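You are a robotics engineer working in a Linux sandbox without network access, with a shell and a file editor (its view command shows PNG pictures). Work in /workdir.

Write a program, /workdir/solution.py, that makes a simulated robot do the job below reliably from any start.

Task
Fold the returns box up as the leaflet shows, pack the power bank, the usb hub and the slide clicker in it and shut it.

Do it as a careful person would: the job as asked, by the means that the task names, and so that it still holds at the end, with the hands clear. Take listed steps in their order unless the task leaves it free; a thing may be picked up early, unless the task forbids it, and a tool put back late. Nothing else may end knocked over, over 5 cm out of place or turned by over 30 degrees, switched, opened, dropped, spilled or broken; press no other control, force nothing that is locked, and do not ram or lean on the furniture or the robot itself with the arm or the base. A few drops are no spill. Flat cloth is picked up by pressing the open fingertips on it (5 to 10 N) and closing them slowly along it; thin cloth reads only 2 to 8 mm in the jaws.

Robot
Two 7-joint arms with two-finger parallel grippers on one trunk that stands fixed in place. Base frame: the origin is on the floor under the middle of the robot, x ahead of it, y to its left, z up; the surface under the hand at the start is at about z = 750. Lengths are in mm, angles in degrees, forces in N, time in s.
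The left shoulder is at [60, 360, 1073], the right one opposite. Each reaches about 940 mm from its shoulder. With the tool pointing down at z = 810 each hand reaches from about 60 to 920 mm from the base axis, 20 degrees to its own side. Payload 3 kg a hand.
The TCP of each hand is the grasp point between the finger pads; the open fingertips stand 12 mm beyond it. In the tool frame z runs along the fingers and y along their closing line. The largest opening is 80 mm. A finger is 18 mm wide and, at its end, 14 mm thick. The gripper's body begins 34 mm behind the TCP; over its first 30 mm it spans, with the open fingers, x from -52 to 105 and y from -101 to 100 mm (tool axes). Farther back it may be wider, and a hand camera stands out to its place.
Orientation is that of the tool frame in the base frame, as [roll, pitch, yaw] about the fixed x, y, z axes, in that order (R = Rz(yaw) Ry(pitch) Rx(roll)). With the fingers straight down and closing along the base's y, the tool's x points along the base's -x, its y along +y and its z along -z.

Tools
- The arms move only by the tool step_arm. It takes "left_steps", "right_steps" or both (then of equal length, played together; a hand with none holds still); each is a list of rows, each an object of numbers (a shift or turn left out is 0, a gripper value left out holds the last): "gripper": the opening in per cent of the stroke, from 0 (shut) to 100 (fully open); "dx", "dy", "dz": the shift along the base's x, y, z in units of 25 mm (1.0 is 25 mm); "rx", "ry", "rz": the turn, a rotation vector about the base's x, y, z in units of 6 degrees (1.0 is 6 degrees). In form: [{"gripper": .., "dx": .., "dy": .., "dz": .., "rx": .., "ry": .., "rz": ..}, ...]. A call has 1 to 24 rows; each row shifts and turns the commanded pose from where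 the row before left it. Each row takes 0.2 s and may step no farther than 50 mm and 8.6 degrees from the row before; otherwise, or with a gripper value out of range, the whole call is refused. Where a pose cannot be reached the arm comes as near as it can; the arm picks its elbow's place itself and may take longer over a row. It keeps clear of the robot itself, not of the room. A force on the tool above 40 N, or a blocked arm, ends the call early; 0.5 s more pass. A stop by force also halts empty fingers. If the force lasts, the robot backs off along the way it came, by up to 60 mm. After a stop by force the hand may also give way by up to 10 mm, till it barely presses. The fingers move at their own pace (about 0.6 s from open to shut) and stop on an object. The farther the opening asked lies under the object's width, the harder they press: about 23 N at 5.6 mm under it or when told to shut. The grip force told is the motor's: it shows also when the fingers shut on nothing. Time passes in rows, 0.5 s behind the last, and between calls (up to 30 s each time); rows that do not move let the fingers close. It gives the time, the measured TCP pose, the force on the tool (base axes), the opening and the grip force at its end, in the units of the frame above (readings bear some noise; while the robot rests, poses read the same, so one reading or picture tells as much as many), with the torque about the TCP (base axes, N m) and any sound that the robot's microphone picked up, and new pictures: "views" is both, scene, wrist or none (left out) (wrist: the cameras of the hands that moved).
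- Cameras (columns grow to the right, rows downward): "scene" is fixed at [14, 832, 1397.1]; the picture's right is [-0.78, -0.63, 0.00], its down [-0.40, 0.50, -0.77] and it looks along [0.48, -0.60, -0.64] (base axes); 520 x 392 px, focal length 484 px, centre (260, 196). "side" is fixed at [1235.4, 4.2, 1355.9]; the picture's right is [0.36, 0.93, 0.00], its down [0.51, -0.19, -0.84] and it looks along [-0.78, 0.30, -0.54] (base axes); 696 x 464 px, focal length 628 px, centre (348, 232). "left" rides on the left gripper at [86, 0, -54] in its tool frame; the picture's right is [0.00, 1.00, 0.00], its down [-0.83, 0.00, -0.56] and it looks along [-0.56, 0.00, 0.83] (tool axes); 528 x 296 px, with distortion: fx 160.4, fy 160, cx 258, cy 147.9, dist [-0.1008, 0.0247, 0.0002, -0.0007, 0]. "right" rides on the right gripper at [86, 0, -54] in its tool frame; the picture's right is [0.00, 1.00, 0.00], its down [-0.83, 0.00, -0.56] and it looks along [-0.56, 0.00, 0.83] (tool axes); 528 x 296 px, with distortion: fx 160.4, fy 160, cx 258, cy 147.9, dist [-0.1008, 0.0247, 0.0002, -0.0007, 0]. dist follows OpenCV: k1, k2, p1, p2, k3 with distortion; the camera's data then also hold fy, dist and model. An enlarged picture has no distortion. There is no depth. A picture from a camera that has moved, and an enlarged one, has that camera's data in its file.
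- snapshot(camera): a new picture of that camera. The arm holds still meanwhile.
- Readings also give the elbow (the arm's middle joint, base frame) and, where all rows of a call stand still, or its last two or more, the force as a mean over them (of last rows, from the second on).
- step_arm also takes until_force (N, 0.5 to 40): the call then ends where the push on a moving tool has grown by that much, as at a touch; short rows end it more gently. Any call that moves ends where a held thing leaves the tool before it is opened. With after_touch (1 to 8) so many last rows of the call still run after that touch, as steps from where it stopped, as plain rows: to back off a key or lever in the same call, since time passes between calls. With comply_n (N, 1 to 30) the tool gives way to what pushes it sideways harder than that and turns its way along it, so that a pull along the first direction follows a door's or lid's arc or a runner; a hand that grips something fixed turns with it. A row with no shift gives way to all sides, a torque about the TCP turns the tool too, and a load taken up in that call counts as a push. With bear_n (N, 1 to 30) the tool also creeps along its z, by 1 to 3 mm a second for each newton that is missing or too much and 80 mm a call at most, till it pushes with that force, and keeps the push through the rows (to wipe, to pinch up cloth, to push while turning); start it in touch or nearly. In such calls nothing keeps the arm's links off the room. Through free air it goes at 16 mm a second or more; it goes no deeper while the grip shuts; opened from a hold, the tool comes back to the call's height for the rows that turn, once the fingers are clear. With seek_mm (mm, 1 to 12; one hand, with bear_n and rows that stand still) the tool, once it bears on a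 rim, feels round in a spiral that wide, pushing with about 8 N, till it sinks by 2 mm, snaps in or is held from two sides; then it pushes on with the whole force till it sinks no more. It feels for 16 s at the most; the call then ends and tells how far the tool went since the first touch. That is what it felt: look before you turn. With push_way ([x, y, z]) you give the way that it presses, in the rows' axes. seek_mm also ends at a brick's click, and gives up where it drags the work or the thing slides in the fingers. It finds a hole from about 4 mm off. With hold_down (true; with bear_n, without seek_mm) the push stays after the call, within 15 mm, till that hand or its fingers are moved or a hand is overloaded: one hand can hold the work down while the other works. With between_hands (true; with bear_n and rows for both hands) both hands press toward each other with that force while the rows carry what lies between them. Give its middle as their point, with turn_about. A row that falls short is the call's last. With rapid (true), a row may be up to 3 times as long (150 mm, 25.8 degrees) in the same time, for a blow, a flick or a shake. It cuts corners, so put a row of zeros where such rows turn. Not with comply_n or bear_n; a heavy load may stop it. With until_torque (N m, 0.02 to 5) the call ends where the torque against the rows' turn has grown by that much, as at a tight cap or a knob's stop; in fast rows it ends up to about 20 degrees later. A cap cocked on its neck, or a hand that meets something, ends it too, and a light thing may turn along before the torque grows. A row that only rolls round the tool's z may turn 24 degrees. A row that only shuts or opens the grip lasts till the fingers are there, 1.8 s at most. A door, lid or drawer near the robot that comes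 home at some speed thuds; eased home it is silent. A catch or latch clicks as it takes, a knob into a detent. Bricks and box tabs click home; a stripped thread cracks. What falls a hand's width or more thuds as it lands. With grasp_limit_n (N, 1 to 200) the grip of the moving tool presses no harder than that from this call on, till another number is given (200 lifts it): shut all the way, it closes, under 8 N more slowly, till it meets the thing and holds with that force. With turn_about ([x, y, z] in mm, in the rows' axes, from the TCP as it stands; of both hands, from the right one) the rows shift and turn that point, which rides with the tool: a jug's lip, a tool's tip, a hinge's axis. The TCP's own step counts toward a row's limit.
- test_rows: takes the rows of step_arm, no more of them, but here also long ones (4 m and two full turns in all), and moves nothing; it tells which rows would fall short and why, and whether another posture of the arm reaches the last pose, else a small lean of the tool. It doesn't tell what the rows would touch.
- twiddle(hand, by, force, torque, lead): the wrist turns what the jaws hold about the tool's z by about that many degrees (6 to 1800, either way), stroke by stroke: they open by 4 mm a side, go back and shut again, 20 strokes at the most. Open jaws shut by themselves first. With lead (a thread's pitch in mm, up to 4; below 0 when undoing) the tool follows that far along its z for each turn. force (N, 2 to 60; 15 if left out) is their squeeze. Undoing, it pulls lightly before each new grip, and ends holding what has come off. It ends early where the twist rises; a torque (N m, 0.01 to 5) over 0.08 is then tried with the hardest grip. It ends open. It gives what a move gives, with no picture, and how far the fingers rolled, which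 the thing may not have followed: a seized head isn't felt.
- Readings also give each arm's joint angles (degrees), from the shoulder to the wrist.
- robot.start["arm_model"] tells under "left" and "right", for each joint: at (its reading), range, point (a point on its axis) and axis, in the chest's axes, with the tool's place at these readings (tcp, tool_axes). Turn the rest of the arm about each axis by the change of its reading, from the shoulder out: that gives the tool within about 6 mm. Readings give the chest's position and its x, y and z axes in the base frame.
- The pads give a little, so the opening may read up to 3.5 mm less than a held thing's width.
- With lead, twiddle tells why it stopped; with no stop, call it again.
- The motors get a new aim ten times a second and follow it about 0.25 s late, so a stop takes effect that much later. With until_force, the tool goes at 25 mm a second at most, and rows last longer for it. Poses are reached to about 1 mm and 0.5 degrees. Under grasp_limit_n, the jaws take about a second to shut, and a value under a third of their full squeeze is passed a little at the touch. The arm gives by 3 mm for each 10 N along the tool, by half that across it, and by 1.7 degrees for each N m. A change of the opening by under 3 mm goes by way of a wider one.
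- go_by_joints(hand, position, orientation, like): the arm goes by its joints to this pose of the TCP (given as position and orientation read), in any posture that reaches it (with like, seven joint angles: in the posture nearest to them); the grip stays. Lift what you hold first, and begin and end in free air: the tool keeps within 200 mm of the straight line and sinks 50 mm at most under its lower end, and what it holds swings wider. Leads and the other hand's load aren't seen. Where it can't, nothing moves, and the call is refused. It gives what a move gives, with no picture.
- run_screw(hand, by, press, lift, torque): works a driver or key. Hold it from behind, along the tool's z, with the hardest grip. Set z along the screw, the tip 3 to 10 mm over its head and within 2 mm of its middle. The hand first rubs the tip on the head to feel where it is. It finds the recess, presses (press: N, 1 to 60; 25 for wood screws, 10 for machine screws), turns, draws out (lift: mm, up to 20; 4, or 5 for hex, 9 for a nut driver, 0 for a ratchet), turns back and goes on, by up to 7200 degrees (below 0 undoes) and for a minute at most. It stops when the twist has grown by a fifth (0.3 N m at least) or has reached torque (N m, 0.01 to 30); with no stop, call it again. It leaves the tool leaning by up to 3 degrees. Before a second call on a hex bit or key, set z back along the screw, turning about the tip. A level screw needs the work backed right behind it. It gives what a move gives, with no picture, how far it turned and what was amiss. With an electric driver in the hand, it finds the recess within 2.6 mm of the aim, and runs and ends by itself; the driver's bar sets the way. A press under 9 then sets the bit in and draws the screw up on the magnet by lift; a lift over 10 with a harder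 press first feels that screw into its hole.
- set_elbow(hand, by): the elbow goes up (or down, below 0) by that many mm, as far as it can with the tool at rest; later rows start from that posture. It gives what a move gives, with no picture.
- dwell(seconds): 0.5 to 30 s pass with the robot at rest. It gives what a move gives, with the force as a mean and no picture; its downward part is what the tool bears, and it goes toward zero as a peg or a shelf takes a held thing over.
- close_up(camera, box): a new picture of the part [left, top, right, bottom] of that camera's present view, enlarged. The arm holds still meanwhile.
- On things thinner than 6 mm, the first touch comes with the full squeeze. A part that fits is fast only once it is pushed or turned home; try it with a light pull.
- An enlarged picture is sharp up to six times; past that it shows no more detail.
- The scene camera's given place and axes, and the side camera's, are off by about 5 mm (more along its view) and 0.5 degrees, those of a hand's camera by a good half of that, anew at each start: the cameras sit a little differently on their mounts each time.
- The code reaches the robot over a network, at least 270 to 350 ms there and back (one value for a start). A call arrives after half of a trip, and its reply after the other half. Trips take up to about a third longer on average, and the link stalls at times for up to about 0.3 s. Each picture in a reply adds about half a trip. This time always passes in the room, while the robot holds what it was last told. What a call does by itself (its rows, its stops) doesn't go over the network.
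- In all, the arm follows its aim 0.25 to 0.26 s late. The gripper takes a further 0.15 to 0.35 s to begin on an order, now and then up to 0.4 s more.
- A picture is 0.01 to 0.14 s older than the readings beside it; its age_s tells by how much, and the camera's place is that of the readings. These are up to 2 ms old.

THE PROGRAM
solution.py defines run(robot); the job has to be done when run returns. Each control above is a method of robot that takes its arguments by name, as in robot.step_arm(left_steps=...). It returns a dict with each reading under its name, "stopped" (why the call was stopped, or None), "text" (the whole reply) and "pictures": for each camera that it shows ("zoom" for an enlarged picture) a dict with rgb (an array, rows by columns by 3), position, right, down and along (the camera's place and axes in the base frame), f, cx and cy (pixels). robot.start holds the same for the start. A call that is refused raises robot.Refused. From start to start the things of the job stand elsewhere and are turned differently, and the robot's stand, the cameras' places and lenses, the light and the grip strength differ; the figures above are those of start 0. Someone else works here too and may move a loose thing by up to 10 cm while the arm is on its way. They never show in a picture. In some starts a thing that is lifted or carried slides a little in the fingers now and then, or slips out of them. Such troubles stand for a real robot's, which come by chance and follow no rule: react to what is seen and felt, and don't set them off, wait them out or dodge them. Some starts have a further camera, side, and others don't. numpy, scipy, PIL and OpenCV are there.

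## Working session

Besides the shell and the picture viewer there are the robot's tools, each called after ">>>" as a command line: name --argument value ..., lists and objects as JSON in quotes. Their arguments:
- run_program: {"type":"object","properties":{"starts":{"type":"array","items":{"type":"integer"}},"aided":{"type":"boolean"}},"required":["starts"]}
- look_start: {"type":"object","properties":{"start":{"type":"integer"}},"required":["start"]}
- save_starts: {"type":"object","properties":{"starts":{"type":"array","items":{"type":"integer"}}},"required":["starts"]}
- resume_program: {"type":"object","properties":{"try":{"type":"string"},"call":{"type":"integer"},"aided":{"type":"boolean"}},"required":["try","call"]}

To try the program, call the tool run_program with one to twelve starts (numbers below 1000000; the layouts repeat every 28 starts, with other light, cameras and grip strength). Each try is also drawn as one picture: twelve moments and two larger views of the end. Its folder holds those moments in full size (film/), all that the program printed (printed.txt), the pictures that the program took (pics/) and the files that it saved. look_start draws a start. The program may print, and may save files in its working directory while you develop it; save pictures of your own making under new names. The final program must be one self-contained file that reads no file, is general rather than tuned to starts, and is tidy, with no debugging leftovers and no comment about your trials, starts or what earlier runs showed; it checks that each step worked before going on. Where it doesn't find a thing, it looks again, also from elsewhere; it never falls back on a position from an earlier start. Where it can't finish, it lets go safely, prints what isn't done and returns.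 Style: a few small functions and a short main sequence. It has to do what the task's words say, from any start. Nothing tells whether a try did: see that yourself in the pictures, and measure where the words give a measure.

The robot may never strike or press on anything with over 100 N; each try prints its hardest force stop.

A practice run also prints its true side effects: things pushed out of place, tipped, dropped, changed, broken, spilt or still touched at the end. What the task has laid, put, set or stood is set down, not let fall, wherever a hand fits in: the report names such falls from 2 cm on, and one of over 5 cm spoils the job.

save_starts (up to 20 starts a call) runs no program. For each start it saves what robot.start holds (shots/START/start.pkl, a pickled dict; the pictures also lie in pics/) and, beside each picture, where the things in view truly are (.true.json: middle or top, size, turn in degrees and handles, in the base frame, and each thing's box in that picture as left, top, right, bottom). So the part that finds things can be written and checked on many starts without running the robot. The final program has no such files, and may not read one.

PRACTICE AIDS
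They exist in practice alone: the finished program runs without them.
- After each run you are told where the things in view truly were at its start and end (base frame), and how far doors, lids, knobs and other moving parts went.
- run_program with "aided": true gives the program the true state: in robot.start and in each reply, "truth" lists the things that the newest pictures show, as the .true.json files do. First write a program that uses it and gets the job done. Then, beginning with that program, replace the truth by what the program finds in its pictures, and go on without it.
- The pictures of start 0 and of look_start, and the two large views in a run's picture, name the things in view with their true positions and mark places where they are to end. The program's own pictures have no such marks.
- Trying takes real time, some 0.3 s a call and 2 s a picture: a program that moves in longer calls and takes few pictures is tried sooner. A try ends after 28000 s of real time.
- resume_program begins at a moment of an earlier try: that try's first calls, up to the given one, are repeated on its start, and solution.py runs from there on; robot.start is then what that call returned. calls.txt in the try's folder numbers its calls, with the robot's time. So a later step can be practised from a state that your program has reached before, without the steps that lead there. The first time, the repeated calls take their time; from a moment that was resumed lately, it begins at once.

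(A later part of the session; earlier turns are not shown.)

```bash
cd /workdir && sed -n 1,420p solution.py
```

```text
"""Folds the returns box, packs the three items in it and shuts it.

Places on the box are given as (u, v, z) from the middle of its base: u across it, v toward
its lid, z up from the table. While it is folded, its "near" side faces the robot.
"""
import math
from collections import namedtuple
from contextlib import suppress

import cv2
import numpy as np
from scipy.spatial.transform import Rotation

TABLE = 750.0
X, Y, Z = np.eye(3)
HANDS = ("left", "right")
HARD = 200


class Trouble(Exception):
    """A step did not go as planned."""


class Slip(Trouble):
    """The fingers lost what they pressed on."""


# ---------------------------------------------------------------- geometry

def vec(*values):
    return np.array(values, float)


def cos_sin(degrees):
    return vec(math.cos(math.radians(degrees)), math.sin(math.radians(degrees)))


def heading(way):
    return math.degrees(math.atan2(way[1], way[0]))


def turn(axis, degrees):
    return Rotation.from_rotvec(np.divide(axis, np.linalg.norm(axis)) * math.radians(degrees)).as_matrix()


def upright(yaw, lean=(0, 0)):
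    """Fingers down, the camera looking toward yaw, the wrist leaning by so many degrees toward x and y."""
    axes = turn(Z, yaw) @ np.diag([-1.0, 1.0, -1.0])
    amount = math.hypot(*lean)
    return turn([-lean[1], lean[0], 0], amount) @ axes if amount else axes


class Pose:
    """Place and axes of a hand's TCP, with the opening in mm (None keeps it)."""

    def __init__(self, point, axes, gap=None):
        self.point, self.axes, self.gap = np.asarray(point, float), axes, gap

    def shifted(self, by):
        return Pose(self.point + by, self.axes, self.gap)

    def opened(self, gap):
        return Pose(self.point, self.axes, gap)

    def swung(self, centre, axis, degrees):
        rotation = turn(axis, degrees)
        return Pose(centre + rotation @ (self.point - centre), rotation @ self.axes, self.gap)


class Frame:
    """A frame that lies on the table."""

    def __init__(self, x, y, yaw):
        self.origin, self.yaw, self.axes = vec(x, y, TABLE), yaw, turn(Z, yaw)

    def point(self, *local):
        return self.origin + self.axes @ vec(*local)

    def local(self, point):
        return (point - self.origin) @ self.axes

    def child(self, x, y, yaw=0):
        return Frame(*self.point(x, y, 0)[:2], self.yaw + yaw)

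    def toward(self, goal, share):
        x, y, _ = self.origin + share * (goal.origin - self.origin)
        return Frame(x, y, self.yaw + share * (goal.yaw - self.yaw))

    def tip(self, local, axes, gap=None, edge=0):
        """The pose that has the fingertips' middle (or their edge, along the tool's x) there."""
        return Pose(self.point(*(vec(*local) - axes @ vec(edge, 0, 12))), self.axes @ axes, gap)

    def touch(self, local, axes, gap, way):
        """The pose that has the fingertips' foremost edge or corner, in that way, there."""
        corners = np.array([[x, y, 12] for x in (-9, 9) for y in (-14 - gap / 2, 14 + gap / 2)]) @ axes.T
        foremost = corners[corners @ way > max(corners @ way) - 0.5].mean(0)
        return Pose(self.point(*(vec(*local) - foremost)), self.axes @ axes, gap)


# ---------------------------------------------------------------- arms

class Arms:
    """Moves the hands through poses and keeps the newest readings."""

    def __init__(self, robot):
        self.robot, self.reading = robot, robot.start
        self.aim, self.clicks = {}, 0
        self.sync(*HANDS)

    def call(self, control, **arguments):
        try:
            reply = getattr(self.robot, control)(**arguments)
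        except self.robot.Refused as refusal:
            self.sync(*HANDS)
            raise Trouble(str(refusal))
        if "left_position" in reply:
            self.reading = reply
        self.clicks += sum(line.count("click") for line in reply["text"].split("\n") if line.startswith("heard"))
        return reply

    def pose(self, hand):
        axes = Rotation.from_euler("xyz", self.reading[hand + "_orientation"], degrees=True)
        return Pose(self.reading[hand + "_position"], axes.as_matrix())

    def force(self, hand):
        return vec(*self.reading[hand + "_wrist_force"])

    def gap(self, hand):
        return self.reading[hand + "_opening"]

    def sync(self, *hands):
        self.aim.update({hand: self.pose(hand) for hand in hands})

    def wait(self, seconds):
        self.call("dwell", seconds=seconds)

    def rows(self, ways, mm, deg):
        """The rows that take each hand through its poses, the hands keeping step."""
        rows = {hand: [] for hand in ways}
        for k in range(max(map(len, ways.values()))):
            legs = {}
            for hand, way in ways.items():
                start, goal = self.aim[hand], way[min(k, len(way) - 1)]
                spin = Rotation.from_matrix(goal.axes @ start.axes.T).as_rotvec(degrees=True)
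                legs[hand] = (goal.point - start.point, spin, goal.gap)
                self.aim[hand] = goal
            count = max(1, *(math.ceil(max(np.linalg.norm(shift) / mm, np.linalg.norm(spin) / deg))
                             for shift, spin, _ in legs.values()))
            for hand, (shift, spin, gap) in legs.items():
                row = dict(zip(("dx", "dy", "dz", "rx", "ry", "rz"), (np.r_[shift / 25, spin / 6] / count).tolist()))
                if gap is not None:
                    row["gripper"] = float(np.clip(gap / 0.8, 0, 100))
                rows[hand] += [row] * count
        return rows

    def move(self, mm=40, deg=8, rest=0, until=None, grip=None, **ways):
        """Takes each named hand through its pose or poses; true if it ended at a touch of `until` newtons."""
        limits = {name: force for name, force in (("until_force", until), ("grasp_limit_n", grip)) if force}
        ways = {hand: way if isinstance(way, list) else [way] for hand, way in ways.items()}
        rows = {hand: steps + [{"dx": 0.0}] * rest for hand, steps in self.rows(ways, mm, deg).items()}
        for first in range(0, max(map(len, rows.values())), 24):
            steps = {hand + "_steps": steps[first:first + 24] for hand, steps in rows.items()}
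            reply = self.call("step_arm", **steps, **limits)
            short = [line for line in reply["text"].split("\n") if "out of reach" in line]
            if "as much as was asked" in (reply["stopped"] or ""):
                self.sync(*ways)
                return True
            if reply["stopped"] or short:
                self.sync(*HANDS)
                reason = reply["stopped"] or short[0]
                raise (Slip if "left the tool" in reason else Trouble)(reason)
        return False

    def follow(self, stages, **how):
        """Moves both hands through a list of pairs of poses."""
        self.move(**how, **{hand: [stage[hand] for stage in stages] for hand in HANDS})

    def travel(self, over=90, exact=True, **goals):
        """Up to this height over the table, across, and down to poses in free air."""
        ways = {}
        for hand, goal in goals.items():
            start, height = self.aim[hand], TABLE + over + 12
            up, across = (np.r_[end.point[:2], max(end.point[2], height)] for end in (start, goal))
            yaw = (wrist_yaw(hand, start.axes) + wrist_yaw(hand, goal.axes)) / 2
            ways[hand] = [Pose(up, start.axes), Pose((up + across) / 2, upright(yaw), goal.gap),
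                          Pose(across, goal.axes, goal.gap), goal]
        self.move(rest=1, **ways)
        if exact:
            self.correct(*goals)

    def correct(self, *hands):
        """Makes up for what the hands stand short of their poses."""
        goals = {hand: self.aim[hand] for hand in hands}
        self.sync(*hands)
        self.move(**goals)

    def bear(self, hand, force):
        """Lowers a hand that is in touch till it pushes down with about that force."""
        for _ in range(3):
            missing = force - self.force(hand)[2]
            if missing < 2:
                break
            self.move(mm=1.5, rest=2, **{hand: self.aim[hand].shifted(-Z * min(missing, 12) / 2.8)})

    def let_go(self, hand, gap=40):
        self.move(rest=3, grip=HARD, **{hand: self.aim[hand].opened(gap)})
        self.move(mm=15, **{hand: self.aim[hand].shifted(45 * Z)})

    def unwind(self):
        """Brings both arms, with the hands where they are, into the elbow-up posture from which they reach best."""
        for hand in HANDS:
            pose = {name: self.reading[f"{hand}_{name}"] for name in ("position", "orientation")}
            wrist = self.reading[hand + "_joint angles"][5:]
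            with suppress(Trouble):
                self.call("go_by_joints", hand=hand, like=[0, -25, 0, 130, 0, *wrist], **pose)
        self.sync(*HANDS)

    def back_off(self):
        """After trouble: eases both grips and draws the hands back and up."""
        for hand in HANDS:
            try:
                gap = self.gap(hand) + (16 if self.gap(hand) < 12 else 40)
                self.move(rest=3, grip=HARD, **{hand: self.aim[hand].opened(gap)})
                back = self.aim[hand].shifted(-25 * self.aim[hand].axes[:, 2])
                self.move(mm=6, **{hand: [back, back.shifted(35 * Z)]})
            except Trouble as trouble:
                print(f"The {hand} hand could not back off: {trouble}")


def attempt(step, arms, *arguments):
    """Takes a step, and backs off if it goes wrong; true if it ran to its end."""
    try:
        step(arms, *arguments)
        return True
    except Trouble as trouble:
        print(f"{step.__name__}: {trouble}")
        arms.back_off()
        return False


def wrist_yaw(hand, axes):
    """The yaw of these axes, within the range that this hand's wrist turns through."""
    lowest = -265 if hand == "left" else -95
    yaw = heading((axes[0, 0] - axes[1, 1], axes[1, 0] + axes[0, 1])) + 180
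    return (yaw - lowest) % 360 + lowest


# ---------------------------------------------------------------- the things

SIDE, WALL, EAR, WING, FLAP, HIGH = 101.6, 76.5, 73.2, 97.0, 270.6, 51.1

# A tint is the log of red over green and of green over blue, less the table's.
Item = namedtuple("Item", "name length width height chamfer tint")
ITEMS = (Item("power bank", 92, 44, 20, 3, vec(-0.36, -0.47)),
         Item("usb hub", 96, 34, 19, 2, vec(-0.027, -0.087)),
         Item("slide clicker", 100, 36, 20, 9, vec(0.8, 0.02)))


def cut_blank():
    """Each panel's parent, the way outward from its crease, and its flat outline, which starts on the crease."""
    def band(v0, v1, half0, half1):
        return [(-half0, v0), (half0, v0), (half1, v1), (-half1, v1)]

    panels = {"base": (None, Y, band(-WALL, WALL, SIDE, SIDE)),
              "front wall": ("base", -Y, band(-WALL, -127.6, 103, 103)),
              "wall top": ("front wall", -Y, band(-127.6, -134.4, 100, 100)),
              "inner wall": ("wall top", -Y, band(-134.4, -185, 99.5, 96)),
              "back wall": ("base", Y, band(WALL, 127.7, 103, 103)),
              "lid": ("back wall", Y, band(127.7, FLAP, 98, 98)),
              "flap": ("lid", Y, band(FLAP, 313, 92, 81))}
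    side = np.array([(SIDE, -73.5), (SIDE, 73.5), (153, 73.5), (153, -73.5)])
    wing = np.array([(WING, 134), (108, 137), (118, 143), (131, 158), (141, 181), (141, 247), (WING, 263)])
    ear = np.array([(105, EAR), (151, EAR), (151, 112), (141, 132), (105, 132)])
    for name, u in (("near", -1), ("far", 1)):
        panels[name + " side"] = ("base", u * X, side * (u, 1))
        panels[name + " wing"] = ("lid", u * X, wing * (u, 1))
        for end, v in (("front", -1), ("back", 1)):
            panels[f"{name} {end} ear"] = (name + " side", v * Y, ear * (u, v))
    return panels


PANELS = cut_blank()


def prism(outline, height):
    return np.array([(x, y, z) for z in (0, height) for x, y in outline])


def item_solid(item, place, floor=0):
    """The item's corners, drawn in a little for its rounded edges."""
    x, y, cut = item.length / 2 - 1.2, item.width / 2 - 1.2, item.chamfer
    outline = [(a * corner[0], b * corner[1]) for a in (-1, 1) for b in (-1, 1) for corner in ((x - cut, y), (x, y - cut))]
    return prism(outline, item.height - 1) @ place.axes.T + place.point(0, 0, floor)


class Box(Frame):
    """The box's place and, by each panel's name, the angle of its crease."""

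    def __init__(self, x, y, yaw, angles=None):
        super().__init__(x, y, yaw)
        self.angles = {**dict.fromkeys(PANELS, 0.0), **(angles or {})}

    def __getitem__(self, panel):
        return self.angles[panel]

    def changed(self, angles=None, place=None):
        place = place or self
        return Box(*place.origin[:2], place.yaw, {**self.angles, **(angles or {})})

    def height(self):
        return np.vstack(self.solids())[:, 2].max() - TABLE

    def holds(self, points):
        return (abs(self.local(points))[:, :2] < (SIDE + 4, WALL + 4)).all()

    def solids(self):
        """The corners of every panel, in the base frame."""
        placed, solids = {None: (self.axes, self.origin)}, []
        for name, (parent, outward, outline) in PANELS.items():
            axes, origin = placed[parent]
            fold, crease = turn((outward[1], -outward[0], 0), self[name]), vec(*outline[0], 1.5)
            placed[name] = axes @ fold, origin + axes @ (crease - fold @ crease)
            solids.append(prism(outline, 3) @ placed[name][0].T + placed[name][1])
        return solids


# ---------------------------------------------------------------- seeing

CAMERA = vec(86, 0, -54)
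CAMERA_AXES = np.array([[0, 1, 0], [-0.83, 0, -0.56], [-0.56, 0, 0.83]]).T
CELL = 4
GRID = np.stack([*np.meshgrid(np.arange(160, 1080, CELL), np.arange(-520, 760, CELL), indexing="ij"),
                 np.full((920 // CELL, 1280 // CELL), TABLE)], -1)


def looking(camera, target):
    """The hand's pose that has its camera at that place and the target in view beside the fingers."""
    way = np.subtract(target, camera)
    yaw, slant = heading(way), heading((-way[2], math.hypot(*way[:2]))) - 20
    axes = upright(yaw, -slant * cos_sin(yaw))
    return Pose(camera - axes @ CAMERA, axes, 80)


class Camera:
    """What is learnt of a hand's camera: the errors of its mount and lens, and the table's colour as it shows it."""

    def __init__(self):
        self.error, self.white = np.zeros(7), None


class View:
    """An undistorted picture from a hand's camera."""

    def __init__(self, camera, picture):
        self.camera, self.place = camera, vec(*picture["position"])
        self.axes = np.array([picture[name] for name in ("right", "down", "along")]).T
        self.focal, self.centre = picture["f"], vec(picture["cx"], picture["cy"]) - 0.5
        self.rgb = cv2.GaussianBlur(picture["rgb"].astype(np.float32), (0, 0), 0.5) + 3
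        down, right = (np.indices(self.rgb.shape[:2]) - self.centre[::-1, None, None]) / self.focal
        self.clear = ((down < 0.25) | (abs(right) < 0.32) & (down < 0.7)).astype(np.float32)
        if camera.white is None:
            colours = self.on_table(self.rgb)[(self.on_table(self.clear) > 0.9) & (abs(GRID[..., 0] - 620) < 140)]
            camera.white = np.median(colours[colours[:, 2] > np.percentile(colours[:, 2], 60)], 0)
        self.rgb *= camera.white[1] / camera.white
        table = (abs(self.tints()).max(-1) < 0.05) & (self.rgb[..., 1] > 0.6 * camera.white[1])
        if table.mean() > 0.1:
            self.rgb *= np.median(self.rgb[table][:, 1:2] / self.rgb[table], 0)
        floor = (self.rgb[..., 1] < 0.4 * camera.white[1]) & (self.rgb[..., 0] < 1.12 * self.rgb[..., 1])
        floor = cv2.dilate(cv2.erode(cv2.medianBlur(floor.astype(np.uint8), 3), np.ones((3, 3))), np.ones((11, 11)))
        self.weight = self.clear * (1 - 0.75 * floor).astype(np.float32)

    def project(self, points):
        shift, spin, zoom = np.split(self.camera.error, [3, 6])
        local = ((points - self.place) @ self.axes - shift) @ Rotation.from_rotvec(spin, degrees=True).as_matrix()
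        return self.focal * (1 + zoom) * local[..., :2] / np.maximum(local[..., 2:], 5) + self.centre

    def on_table(self, image, height=0):
        """The image as seen from straight above, on the grid."""
        return cv2.remap(image, self.project(GRID + height * Z).astype(np.float32), None, cv2.INTER_LINEAR)

    def tints(self):
        return np.log(self.rgb[..., :2] / self.rgb[..., 1:])

    def card(self):
        """How much each pixel looks like card, from 0 to 1."""
        red, green, blue = cv2.split(self.rgb)
        share = (red - green) / (0.125 * red + 2)
        olive = np.maximum(0, (green - blue) / (0.2 * green + 2) - 1.3 * share - 0.3)
        return np.clip(np.minimum(1.1 * share - 0.1 - olive, 8 - 2.5 * share), 0, 1)

    def like(self, item):
        """How much each pixel has the item's colour, from 0 to 1."""
        tint = self.tints() / (item.tint @ item.tint)
        along, across = tint @ item.tint, abs(tint @ (item.tint[::-1] * (1, -1)))
        share = np.minimum(1.5 * along - 0.25, 4.5 - 1.5 * along) - np.maximum(0, 1.5 * across - 0.4 - along / 3)
        share = np.clip(share, 0, 1) * (self.rgb.max(-1) > 0.2 * self.camera.white[1])
        return cv2.GaussianBlur(share.astype(np.float32), (0, 0), 0.8)

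    def outline(self, solids, fine):
        shapes = np.split(self.project(np.vstack(solids)), np.cumsum([len(solid) for solid in solids[:-1]]))
        return shadow(shapes, self.clear.shape, fine)


def shadow(shapes, size, fine=1):
    """How much of each pixel the shapes' hulls cover, drawn so many times finer."""
    canvas = np.zeros((size[0] * fine, size[1] * fine), np.uint8)
    for shape in shapes:
        corners = np.clip(((shape + 0.5) * fine - 0.5) * 16, -1e6, 1e6).round().astype(np.int32)
        cv2.fillConvexPoly(canvas, cv2.convexHull(corners), 255, shift=4)
    return cv2.resize(canvas, size[::-1], interpolation=cv2.INTER_AREA).astype(np.float32) / 255


def search(views, masks, solids, yaws, height=0, where=True):
    """The place on the table where the masks look most like these solids from above, and how well."""
    weights = [view.on_table(view.clear, height) / np.sum((GRID - view.place) ** 2, -1) ** 2 for view in views]
    seen = sum(view.on_table(mask, height) * weight for view, mask, weight in zip(views, masks, weights))
    seen = (seen / (sum(weights) + 1e-20)).astype(np.float32)
    half = int(np.abs(np.vstack(solids)[:, :2]).max() * 1.2 / CELL) + 6
    best = (-1, None)
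    for yaw in yaws:
```

>>> run_program --starts '[1000,1001,1002,1003,1004,1005,1006,1007,1008,1009,1010,1011]' --aided false

```text
start 1000: the program ran to its end; ended at 1223 s after 452 calls; force stops 0; side effects: none; picture: runs/067_start1000/film.png
truly, at the start (base frame, mm): returns box middle [553.0, 96.0, 751.0], turned -22.0 degrees; power bank middle [474.0, -156.0, 760.0], turned -2.0 degrees; returns box inside top [553.0, 98.0, 753.0], turned -22.0 degrees; usb hub middle [615.0, -150.0, 759.0], turned 37.0 degrees; slide clicker middle [639.0, -270.0, 760.0], turned 14.0 degrees; returns box back wall middle [591.0, 191.0, 751.0], turned to -0.0 degrees (shut 90.0, open 0.0); returns box right back ear middle [709.0, 143.0, 751.0], turned to 0.0 degrees (shut 90.0, open 0.0); returns box lid middle [628.0, 281.0, 751.0], turned to 0.0 degrees (shut 90.0, open 0.0); returns box right side middle [670.0, 48.0, 751.0], turned to 0.0 degrees (shut 90.0, open 0.0); returns box left back ear middle [474.0, 239.0, 751.0], turned to 0.0 degrees (shut 90.0, open 0.0); returns box left side middle [435.0, 145.0, 751.0], turned to 0.0 degrees (shut 90.0, open 0.0); returns box inner wall middle [492.0, -51.0, 751.0], turned to -0.0 degrees (shut 90.0, open 0.0); returns box front wall middle [514.0, 2.0, 751.0], turned to -0.0 degrees (shut 90.0, open 0.0); returns box right lid wing middle [737.0, 240.0, 751.0], turned to 0.0 degrees (shut 90.0, open 0.0); returns box left lid wing middle [522.0, 328.0, 751.0], turned to 0.0 degrees (shut 90.0, open 0.0); returns box right front ear middle [631.0, -47.0, 751.0], turned to -0.0 degrees (shut 90.0, open 0.0)
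truly, at the end (base frame, mm): returns box middle [485.0, -1.0, 751.0], turned -90.0 degrees; power bank middle [487.0, 64.0, 763.0], turned -91.0 degrees; returns box inside top [486.0, -1.0, 753.0], turned -90.0 degrees; usb hub middle [488.0, 6.0, 762.0], turned 0.0 degrees; slide clicker middle [486.0, -52.0, 763.0], turned -90.0 degrees; returns box right lid wing middle [488.0, -99.0, 784.0], turned to 87.9 degrees (shut 90.0, open 0.0); returns box right side middle [485.0, -103.0, 777.0], turned to 89.8 degrees (shut 90.0, open 0.0); returns box right front ear middle [411.0, -73.0, 777.0], turned to 89.6 degrees (shut 90.0, open 0.0); returns box right back ear middle [558.0, -74.0, 777.0], turned to 89.9 degrees (shut 90.0, open 0.0); returns box lid middle [491.0, -1.0, 803.0], turned to 91.5 degrees (shut 90.0, open 0.0); returns box wall top middle [411.0, -1.0, 803.0], turned to 85.8 degrees (shut 90.0, open 0.0); returns box lid flap middle [424.0, -1.0, 783.0], turned to 100.3 degrees (shut 90.0, open 0.0); returns box inner wall middle [415.0, -1.0, 778.0], turned to 93.3 degrees (shut 90.0, open 0.0); returns box front wall middle [408.0, -1.0, 777.0], turned to 89.5 degrees (shut 90.0, open 0.0)
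truly, parts that move: returns box back wall turns from 90 (shut) to 0 (open) degrees: -0 at the start, -0.8 to 45.2 on the way, 43.6 at the end; returns box right back ear turns from 90 (shut) to 0 (open) degrees: 0 at the start, -43.8 to 150.8 on the way, 89.9 at the end; returns box lid turns from 90 (shut) to 0 (open) degrees: 0 at the start, -0.1 to 91.5 on the way, 91.5 at the end; returns box right side turns from 90 (shut) to 0 (open) degrees: 0 at the start, 0 to 150.5 on the way, 89.8 at the end; returns box left back ear turns from 90 (shut) to 0 (open) degrees: 0 at the start, -35.5 to 151.1 on the way, 90 at the end; returns box left side turns from 90 (shut) to 0 (open) degrees: 0 at the start, 0 to 148.4 on the way, 89.9 at the end; returns box inner wall turns from 90 (shut) to 0 (open) degrees: -0 at the start, -0 to 111.6 on the way, 93.3 at the end; returns box front wall turns from 90 (shut) to 0 (open) degrees: -0 at the start, -0.7 to 90.5 on the way, 89.5 at the end
The box is folded up, packed and shut.

start 1001: the program ran to its end; ended at 1237 s after 459 calls; force stops 0; side effects: none; picture: runs/067_start1001/film.png
truly, at the start (base frame, mm): returns box middle [572.0, 77.0, 751.0], turned -30.0 degrees; power bank middle [495.0, -182.0, 760.0], turned -177.0 degrees; returns box inside top [573.0, 78.0, 753.0], turned -30.0 degrees; usb hub middle [761.0, -2.0, 759.0], turned 80.0 degrees; slide clicker middle [568.0, -214.0, 760.0], turned 8.0 degrees; returns box lid middle [670.0, 250.0, 751.0], turned to 0.0 degrees (shut 90.0, open 0.0); returns box back wall middle [622.0, 166.0, 751.0], turned to -0.0 degrees (shut 90.0, open 0.0); returns box inner wall middle [493.0, -62.0, 751.0], turned to -0.0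 degrees (shut 90.0, open 0.0); returns box left lid wing middle [570.0, 310.0, 751.0], turned to 0.0 degrees (shut 90.0, open 0.0); returns box lid flap middle [715.0, 331.0, 751.0], turned to 0.0 degrees (shut 90.0, open 0.0); returns box right lid wing middle [773.0, 195.0, 751.0], turned to 0.0 degrees (shut 90.0, open 0.0); returns box right front ear middle [632.0, -75.0, 751.0], turned to -0.0 degrees (shut 90.0, open 0.0); returns box left back ear middle [511.0, 228.0, 751.0], turned to 0.0 degrees (shut 90.0, open 0.0); returns box wall top middle [507.0, -38.0, 751.0], turned to -0.0 degrees (shut 90.0, open 0.0); returns box right back ear middle [732.0, 103.0, 751.0], turned to 0.0 degrees (shut 90.0, open 0.0); returns box front wall middle [521.0, -12.0, 751.0], turned to -0.0 degrees (shut 90.0, open 0.0)
truly, at the end (base frame, mm): returns box middle [542.0, 2.0, 751.0], turned -89.0 degrees; power bank middle [547.0, 67.0, 763.0], turned 90.0 degrees; returns box inside top [544.0, 2.0, 753.0], turned -89.0 degrees; usb hub middle [545.0, 7.0, 762.0], turned 0.0 degrees; slide clicker middle [546.0, -50.0, 763.0], turned -90.0 degrees; returns box right lid wing middle [546.0, -96.0, 783.0], turned to 87.8 degrees (shut 90.0, open 0.0); returns box right side middle [543.0, -100.0, 777.0], turned to 89.2 degrees (shut 90.0, open 0.0); returns box right front ear middle [469.0, -71.0, 777.0], turned to 89.6 degrees (shut 90.0, open 0.0); returns box wall top middle [468.0, 1.0, 803.0], turned to 84.0 degrees (shut 90.0, open 0.0); returns box lid middle [548.0, 2.0, 802.0], turned to 91.8 degrees (shut 90.0, open 0.0); returns box right back ear middle [616.0, -71.0, 777.0], turned to 90.2 degrees (shut 90.0, open 0.0); returns box lid flap middle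 [482.0, 1.0, 782.0], turned to 102.3 degrees (shut 90.0, open 0.0); returns box inner wall middle [472.0, 1.0, 778.0], turned to 95.2 degrees (shut 90.0, open 0.0); returns box front wall middle [465.0, 1.0, 777.0], turned to 89.5 degrees (shut 90.0, open 0.0)
truly, parts that move: returns box lid turns from 90 (shut) to 0 (open) degrees: 0 at the start, -0.1 to 91.8 on the way, 91.8 at the end; returns box back wall turns from 90 (shut) to 0 (open) degrees: -0 at the start, -1.2 to 45.3 on the way, 43.3 at the end; returns box inner wall turns from 90 (shut) to 0 (open) degrees: -0 at the start, -0 to 110.8 on the way, 95.2 at the end; returns box left lid wing turns from 90 (shut) to 0 (open) degrees: 0 at the start, 0 to 102.1 on the way, 87.9 at the end; returns box lid flap turns from 90 (shut) to 0 (open) degrees: 0 at the start, 0 to 170.4 on the way, 102.3 at the end; returns box right lid wing turns from 90 (shut) to 0 (open) degrees: 0 at the start, -0.1 to 97.4 on the way, 87.8 at the end; returns box right front ear turns from 90 (shut) to 0 (open) degrees: -0 at the start, -30.2 to 151.6 on the way, 89.6 at the end; returns box left back ear turns from 90 (shut) to 0 (open) degrees: 0 at the start, -48.8 to 151.6 on the way, 89.5 at the end
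The box is folded up, packed and shut.

start 1002: the program ran to its end; ended at 1331 s after 487 calls; force stops 0; side effects: none; picture: runs/067_start1002/film.png
truly, at the start (base frame, mm): returns box middle [627.0, 332.0, 751.0], turned -19.0 degrees; power bank middle [442.0, -60.0, 760.0], turned -13.0 degrees; returns box inside top [628.0, 334.0, 753.0], turned -19.0 degrees; usb hub middle [718.0, 89.0, 759.0], turned -146.0 degrees; slide clicker middle [592.0, -18.0, 760.0], turned 25.0 degrees; returns box left side middle [507.0, 373.0, 751.0], turned to 0.0 degrees (shut 90.0, open 0.0); returns box left back ear middle [540.0, 469.0, 751.0], turned to 0.0 degrees (shut 90.0, open 0.0); returns box back wall middle [660.0, 429.0, 751.0], turned to -0.0 degrees (shut 90.0, open 0.0); returns box left front ear middle [474.0, 276.0, 751.0], turned to -0.0 degrees (shut 90.0, open 0.0); returns box front wall middle [595.0, 235.0, 751.0], turned to -0.0 degrees (shut 90.0, open 0.0); returns box wall top middle [585.0, 208.0, 751.0], turned to -0.0 degrees (shut 90.0, open 0.0); returns box inner wall middle [576.0, 181.0, 751.0], turned to -0.0 degrees (shut 90.0, open 0.0); returns box right side middle [748.0, 291.0, 751.0], turned to 0.0 degrees (shut 90.0, open 0.0); returns box left lid wing middle [582.0, 561.0, 751.0], turned to 0.0 degrees (shut 90.0, open 0.0); returns box lid middle [691.0, 521.0, 751.0], turned to 0.0 degrees (shut 90.0, open 0.0); returns box right back ear middle [780.0, 388.0, 751.0], turned to 0.0 degrees (shut 90.0, open 0.0)
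truly, at the end (base frame, mm): returns box middle [438.0, -1.0, 751.0], turned -89.0 degrees; power bank middle [440.0, 66.0, 763.0], turned -90.0 degrees; returns box inside top [440.0, -1.0, 753.0], turned -89.0 degrees; usb hub middle [440.0, 6.0, 762.0], turned -180.0 degrees; slide clicker middle [443.0, -53.0, 763.0], turned -89.0 degrees; returns box right lid wing middle [441.0, -99.0, 784.0], turned to 87.8 degrees (shut 90.0, open 0.0); returns box right side middle [440.0, -103.0, 777.0], turned to 89.3 degrees (shut 90.0, open 0.0); returns box right back ear middle [512.0, -73.0, 777.0], turned to 90.0 degrees (shut 90.0, open 0.0); returns box right front ear middle [366.0, -74.0, 777.0], turned to 89.6 degrees (shut 90.0, open 0.0); returns box lid middle [443.0, -1.0, 803.0], turned to 88.9 degrees (shut 90.0, open 0.0); returns box wall top middle [365.0, -2.0, 803.0], turned to 86.3 degrees (shut 90.0, open 0.0); returns box lid flap middle [376.0, -2.0, 783.0], turned to 102.2 degrees (shut 90.0, open 0.0); returns box inner wall middle [369.0, -2.0, 778.0], turned to 92.9 degrees (shut 90.0, open 0.0); returns box front wall middle [362.0, -2.0, 777.0], turned to 89.4 degrees (shut 90.0, open 0.0); returns box back wall middle [515.0, 0.0, 777.0], turned to 90.5 degrees (shut 90.0, open 0.0)
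truly, parts that move: returns box left side turns from 90 (shut) to 0 (open) degrees: 0 at the start, 0 to 152.1 on the way, 90 at the end; returns box left back ear turns from 90 (shut) to 0 (open) degrees: 0 at the start, -49.7 to 150.6 on the way, 90 at the end; returns box back wall turns from 90 (shut) to 0 (open) degrees: -0 at the start, -2.4 to 90.5 on the way, 90.5 at the end; returns box left front ear turns from 90 (shut) to 0 (open) degrees: -0 at the start, -49.8 to 151.6 on the way, 89.6 at the end; returns box front wall turns from 90 (shut) to 0 (open) degrees: -0 at the start, -1.1 to 90.5 on the way, 89.4 at the end; returns box wall top turns from 90 (shut) to 0 (open) degrees: -0 at the start, -0.2 to 97.9 on the way, 86.3 at the end; returns box inner wall turns from 90 (shut) to 0 (open) degrees: -0 at the start, -0.1 to 110.4 on the way, 92.9 at the end; returns box right side turns from 90 (shut) to 0 (open) degrees: 0 at the start, 0 to 150.2 on the way, 89.3 at the end
The box is folded up, packed and shut.

start 1003: the program ran to its end; ended at 1263 s after 464 calls; force stops 0; side effects: none; picture: runs/067_start1003/film.png
truly, at the start (base frame, mm): returns box middle [585.0, 135.0, 751.0], turned 11.0 degrees; power bank middle [499.0, -226.0, 760.0], turned 97.0 degrees; returns box inside top [585.0, 137.0, 753.0], turned 11.0 degrees; usb hub middle [627.0, -144.0, 759.0], turned -26.0 degrees; slide clicker middle [814.0, -116.0, 760.0], turned -57.0 degrees; returns box back wall middle [565.0, 235.0, 751.0], turned to -0.0 degrees (shut 90.0, open 0.0); returns box left side middle [460.0, 110.0, 751.0], turned to 0.0 degrees (shut 90.0, open 0.0); returns box left back ear middle [441.0, 210.0, 751.0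], turned to 0.0 degrees (shut 90.0, open 0.0); returns box lid middle [546.0, 331.0, 751.0], turned to 0.0 degrees (shut 90.0, open 0.0); returns box front wall middle [605.0, 35.0, 751.0], turned to -0.0 degrees (shut 90.0, open 0.0); returns box left lid wing middle [431.0, 311.0, 751.0], turned to 0.0 degrees (shut 90.0, open 0.0); returns box left front ear middle [480.0, 10.0, 751.0], turned to -0.0 degrees (shut 90.0, open 0.0); returns box right side middle [710.0, 160.0, 751.0], turned to 0.0 degrees (shut 90.0, open 0.0); returns box right back ear middle [690.0, 259.0, 751.0], turned to 0.0 degrees (shut 90.0, open 0.0); returns box wall top middle [610.0, 6.0, 751.0], turned to -0.0 degrees (shut 90.0, open 0.0); returns box inner wall middle [616.0, -21.0, 751.0], turned to -0.0 degrees (shut 90.0, open 0.0)
truly, at the end (base frame, mm): returns box middle [544.0, 0.0, 751.0], turned -90.0 degrees; power bank middle [547.0, 63.0, 763.0], turned 90.0 degrees; returns box inside top [545.0, 0.0, 753.0], turned -90.0 degrees; usb hub middle [547.0, 2.0, 762.0], turned 0.0 degrees; slide clicker middle [548.0, -54.0, 763.0], turned -90.0 degrees; returns box right lid wing middle [546.0, -98.0, 784.0], turned to 87.8 degrees (shut 90.0, open 0.0); returns box right side middle [544.0, -102.0, 777.0], turned to 89.1 degrees (shut 90.0, open 0.0); returns box right front ear middle [470.0, -73.0, 777.0], turned to 89.6 degrees (shut 90.0, open 0.0); returns box wall top middle [470.0, 0.0, 803.0], turned to 85.1 degrees (shut 90.0, open 0.0); returns box lid middle [550.0, 0.0, 804.0], turned to 90.6 degrees (shut 90.0, open 0.0); returns box right back ear middle [617.0, -74.0, 777.0], turned to 90.1 degrees (shut 90.0, open 0.0); returns box lid flap middle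 [481.0, 0.0, 784.0], turned to 97.9 degrees (shut 90.0, open 0.0); returns box inner wall middle [474.0, 0.0, 778.0], turned to 94.1 degrees (shut 90.0, open 0.0); returns box front wall middle [467.0, 0.0, 777.0], turned to 89.5 degrees (shut 90.0, open 0.0)
truly, parts that move: returns box back wall turns from 90 (shut) to 0 (open) degrees: -0 at the start, -1.8 to 45.4 on the way, 43.1 at the end; returns box left side turns from 90 (shut) to 0 (open) degrees: 0 at the start, -0.1 to 151.4 on the way, 89.7 at the end; returns box left back ear turns from 90 (shut) to 0 (open) degrees: 0 at the start, -47.3 to 150.3 on the way, 89.7 at the end; returns box lid turns from 90 (shut) to 0 (open) degrees: 0 at the start, -0.1 to 90.6 on the way, 90.6 at the end; returns box front wall turns from 90 (shut) to 0 (open) degrees: -0 at the start, -1.7 to 90.5 on the way, 89.5 at the end; returns box left lid wing turns from 90 (shut) to 0 (open) degrees: 0 at the start, 0 to 97.1 on the way, 87.9 at the end; returns box left front ear turns from 90 (shut) to 0 (open) degrees: -0 at the start, -47.3 to 151.2 on the way, 89.6 at the end; returns box right side turns from 90 (shut) to 0 (open) degrees: 0 at the start, 0 to 146.8 on the way, 89.1 at the end
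The box is folded up, packed and shut.

start 1004: the program ran to its end; ended at 1305 s after 467 calls; force stops 0; side effects: none; picture: runs/067_start1004/film.png
truly, at the start (base frame, mm): returns box middle [517.0, 209.0, 751.0], turned -1.0 degrees; power bank middle [454.0, -59.0, 760.0], turned -23.0 degrees; returns box inside top [517.0, 211.0, 753.0], turned -1.0 degrees; usb hub middle [738.0, -119.0, 759.0], turned -50.0 degrees; slide clicker middle [552.0, -175.0, 760.0], turned 75.0 degrees; returns box back wall middle [520.0, 311.0, 751.0], turned to -0.0 degrees (shut 90.0, open 0.0); returns box lid middle [522.0, 408.0, 751.0], turned to 0.0 degrees (shut 90.0, open 0.0); returns box right back ear middle [647.0, 308.0, 751.0], turned to 0.0 degrees (shut 90.0, open 0.0); returns box left back ear middle [393.0, 314.0, 751.0], turned to 0.0 degrees (shut 90.0, open 0.0); returns box right side middle [644.0, 206.0, 751.0], turned to 0.0 degrees (shut 90.0, open 0.0); returns box left side middle [390.0, 212.0, 751.0], turned to 0.0 degrees (shut 90.0, open 0.0); returns box right lid wing middle [639.0, 409.0, 751.0], turned to 0.0 degrees (shut 90.0, open 0.0); returns box left lid wing middle [406.0, 415.0, 751.0], turned to 0.0 degrees (shut 90.0, open 0.0); returns box front wall middle [514.0, 107.0, 751.0], turned to -0.0 degrees (shut 90.0, open 0.0); returns box wall top middle [514.0, 78.0, 751.0], turned to -0.0 degrees (shut 90.0, open 0.0); returns box lid flap middle [525.0, 501.0, 751.0], turned to 0.0 degrees (shut 90.0, open 0.0)
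truly, at the end (base frame, mm): returns box middle [445.0, 2.0, 751.0], turned -89.0 degrees; power bank middle [448.0, 66.0, 763.0], turned -89.0 degrees; returns box inside top [447.0, 2.0, 753.0], turned -89.0 degrees; usb hub middle [449.0, 6.0, 762.0], turned -179.0 degrees; slide clicker middle [451.0, -52.0, 763.0], turned 91.0 degrees; returns box right lid wing middle [450.0, -96.0, 782.0], turned to 87.9 degrees (shut 90.0, open 0.0); returns box right side middle [447.0, -100.0, 777.0], turned to 89.7 degrees (shut 90.0, open 0.0); returns box right front ear middle [373.0, -72.0, 777.0], turned to 89.6 degrees (shut 90.0, open 0.0); returns box right back ear middle [520.0, -69.0, 777.0], turned to 89.6 degrees (shut 90.0, open 0.0); returns box lid middle [451.0, 2.0, 802.0], turned to 91.3 degrees (shut 90.0, open 0.0); returns box wall top middle [372.0, 1.0, 803.0], turned to 85.2 degrees (shut 90.0, open 0.0); returns box lid flap middle [384.0, 1.0, 780.0], turned to 101.0 degrees (shut 90.0, open 0.0); returns box inner wall middle [375.0, 1.0, 778.0], turned to 94.0 degrees (shut 90.0, open 0.0); returns box front wall middle [368.0, 0.0, 777.0], turned to 89.5 degrees (shut 90.0, open 0.0)
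truly, parts that move: returns box back wall turns from 90 (shut) to 0 (open) degrees: -0 at the start, -1.3 to 45.7 on the way, 44 at the end; returns box lid turns from 90 (shut) to 0 (open) degrees: 0 at the start, -0.6 to 91.3 on the way, 91.3 at the end; returns box right back ear turns from 90 (shut) to 0 (open) degrees: 0 at the start, -45.2 to 150.9 on the way, 89.6 at the end; returns box left back ear turns from 90 (shut) to 0 (open) degrees: 0 at the start, -40.1 to 151.6 on the way, 90 at the end; returns box right side turns from 90 (shut) to 0 (open) degrees: 0 at the start, 0 to 150.8 on the way, 89.7 at the end; returns box left side turns from 90 (shut) to 0 (open) degrees: 0 at the start, 0 to 149.5 on the way, 89.7 at the end; returns box right lid wing turns from 90 (shut) to 0 (open) degrees: 0 at the start, -0.1 to 98.5 on the way, 87.9 at the end; returns box left lid wing turns from 90 (shut) to 0 (open) degrees: 0 at the start, 0 to 104.7 on the way, 87.9 at the end
The box is folded up, packed and shut.

start 1005: the program ran to its end; ended at 1312 s after 476 calls; force stops 0; side effects: none; picture: runs/067_start1005/film.png
truly, at the start (base frame, mm): returns box middle [696.0, 160.0, 751.0], turned -4.0 degrees; power bank middle [496.0, -156.0, 760.0], turned 93.0 degrees; returns box inside top [696.0, 162.0, 753.0], turned -4.0 degrees; usb hub middle [600.0, -107.0, 759.0], turned 64.0 degrees; slide clicker middle [767.0, -113.0, 760.0], turned -3.0 degrees; returns box left back ear middle [576.0, 270.0, 751.0], turned to 0.0 degrees (shut 90.0, open 0.0); returns box left side middle [569.0, 169.0, 751.0], turned to 0.0 degrees (shut 90.0, open 0.0); returns box inner wall middle [686.0, 1.0, 751.0], turned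 to -0.0 degrees (shut 90.0, open 0.0); returns box left front ear middle [563.0, 66.0, 751.0], turned to -0.0 degrees (shut 90.0, open 0.0); returns box left lid wing middle [593.0, 370.0, 751.0], turned to 0.0 degrees (shut 90.0, open 0.0); returns box wall top middle [688.0, 29.0, 751.0], turned to -0.0 degrees (shut 90.0, open 0.0); returns box front wall middle [689.0, 58.0, 751.0], turned to -0.0 degrees (shut 90.0, open 0.0); returns box back wall middle [703.0, 262.0, 751.0], turned to -0.0 degrees (shut 90.0, open 0.0); returns box lid middle [709.0, 359.0, 751.0], turned to 0.0 degrees (shut 90.0, open 0.0); returns box right front ear middle [816.0, 50.0, 751.0], turned to -0.0 degrees (shut 90.0, open 0.0); returns box lid flap middle [716.0, 451.0, 751.0], turned to 0.0 degrees (shut 90.0, open 0.0)
truly, at the end (base frame, mm): returns box middle [547.0, 6.0, 751.0], turned -87.0 degrees; power bank middle [547.0, 70.0, 763.0], turned 93.0 degrees; returns box inside top [548.0, 6.0, 753.0], turned -87.0 degrees; usb hub middle [548.0, 12.0, 762.0], turned 3.0 degrees; slide clicker middle [555.0, -46.0, 763.0], turned -87.0 degrees; returns box right lid wing middle [555.0, -91.0, 782.0], turned to 87.9 degrees (shut 90.0, open 0.0); returns box right side middle [552.0, -95.0, 777.0], turned to 89.8 degrees (shut 90.0, open 0.0); returns box right front ear middle [477.0, -69.0, 777.0], turned to 89.6 degrees (shut 90.0, open 0.0); returns box wall top middle [473.0, 3.0, 803.0], turned to 85.7 degrees (shut 90.0, open 0.0); returns box lid middle [554.0, 7.0, 801.0], turned to 93.1 degrees (shut 90.0, open 0.0); returns box right back ear middle [624.0, -63.0, 777.0], turned to 89.5 degrees (shut 90.0, open 0.0); returns box lid flap middle [487.0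, 4.0, 780.0], turned to 100.8 degrees (shut 90.0, open 0.0); returns box inner wall middle [477.0, 3.0, 778.0], turned to 93.5 degrees (shut 90.0, open 0.0); returns box front wall middle [470.0, 3.0, 777.0], turned to 89.5 degrees (shut 90.0, open 0.0)
truly, parts that move: returns box left back ear turns from 90 (shut) to 0 (open) degrees: 0 at the start, -37.3 to 150.9 on the way, 89.9 at the end; returns box left side turns from 90 (shut) to 0 (open) degrees: 0 at the start, -0.1 to 148.9 on the way, 89.7 at the end; returns box inner wall turns from 90 (shut) to 0 (open) degrees: -0 at the start, -0 to 110.5 on the way, 93.5 at the end; returns box left front ear turns from 90 (shut) to 0 (open) degrees: -0 at the start, -37.4 to 151.4 on the way, 89.6 at the end; returns box left lid wing turns from 90 (shut) to 0 (open) degrees: 0 at the start, 0 to 99.8 on the way, 87.9 at the end; returns box wall top turns from 90 (shut) to 0 (open) degrees: -0 at the start, -0.1 to 97.8 on the way, 85.7 at the end; returns box front wall turns from 90 (shut) to 0 (open) degrees: -0 at the start, -1.8 to 90.5 on the way, 89.5 at the end; returns box back wall turns from 90 (shut) to 0 (open) degrees: -0 at the start, -1 to 45 on the way, 43.6 at the end
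raise_flap: stopped in row 12 (right hand): the held thing left the tool; the commanded pose is now the measured one
The box is folded up, packed and shut.

start 1006: the program ran to its end; ended at 1486 s after 534 calls; force stops 0; side effects: none; picture: runs/067_start1006/film.png
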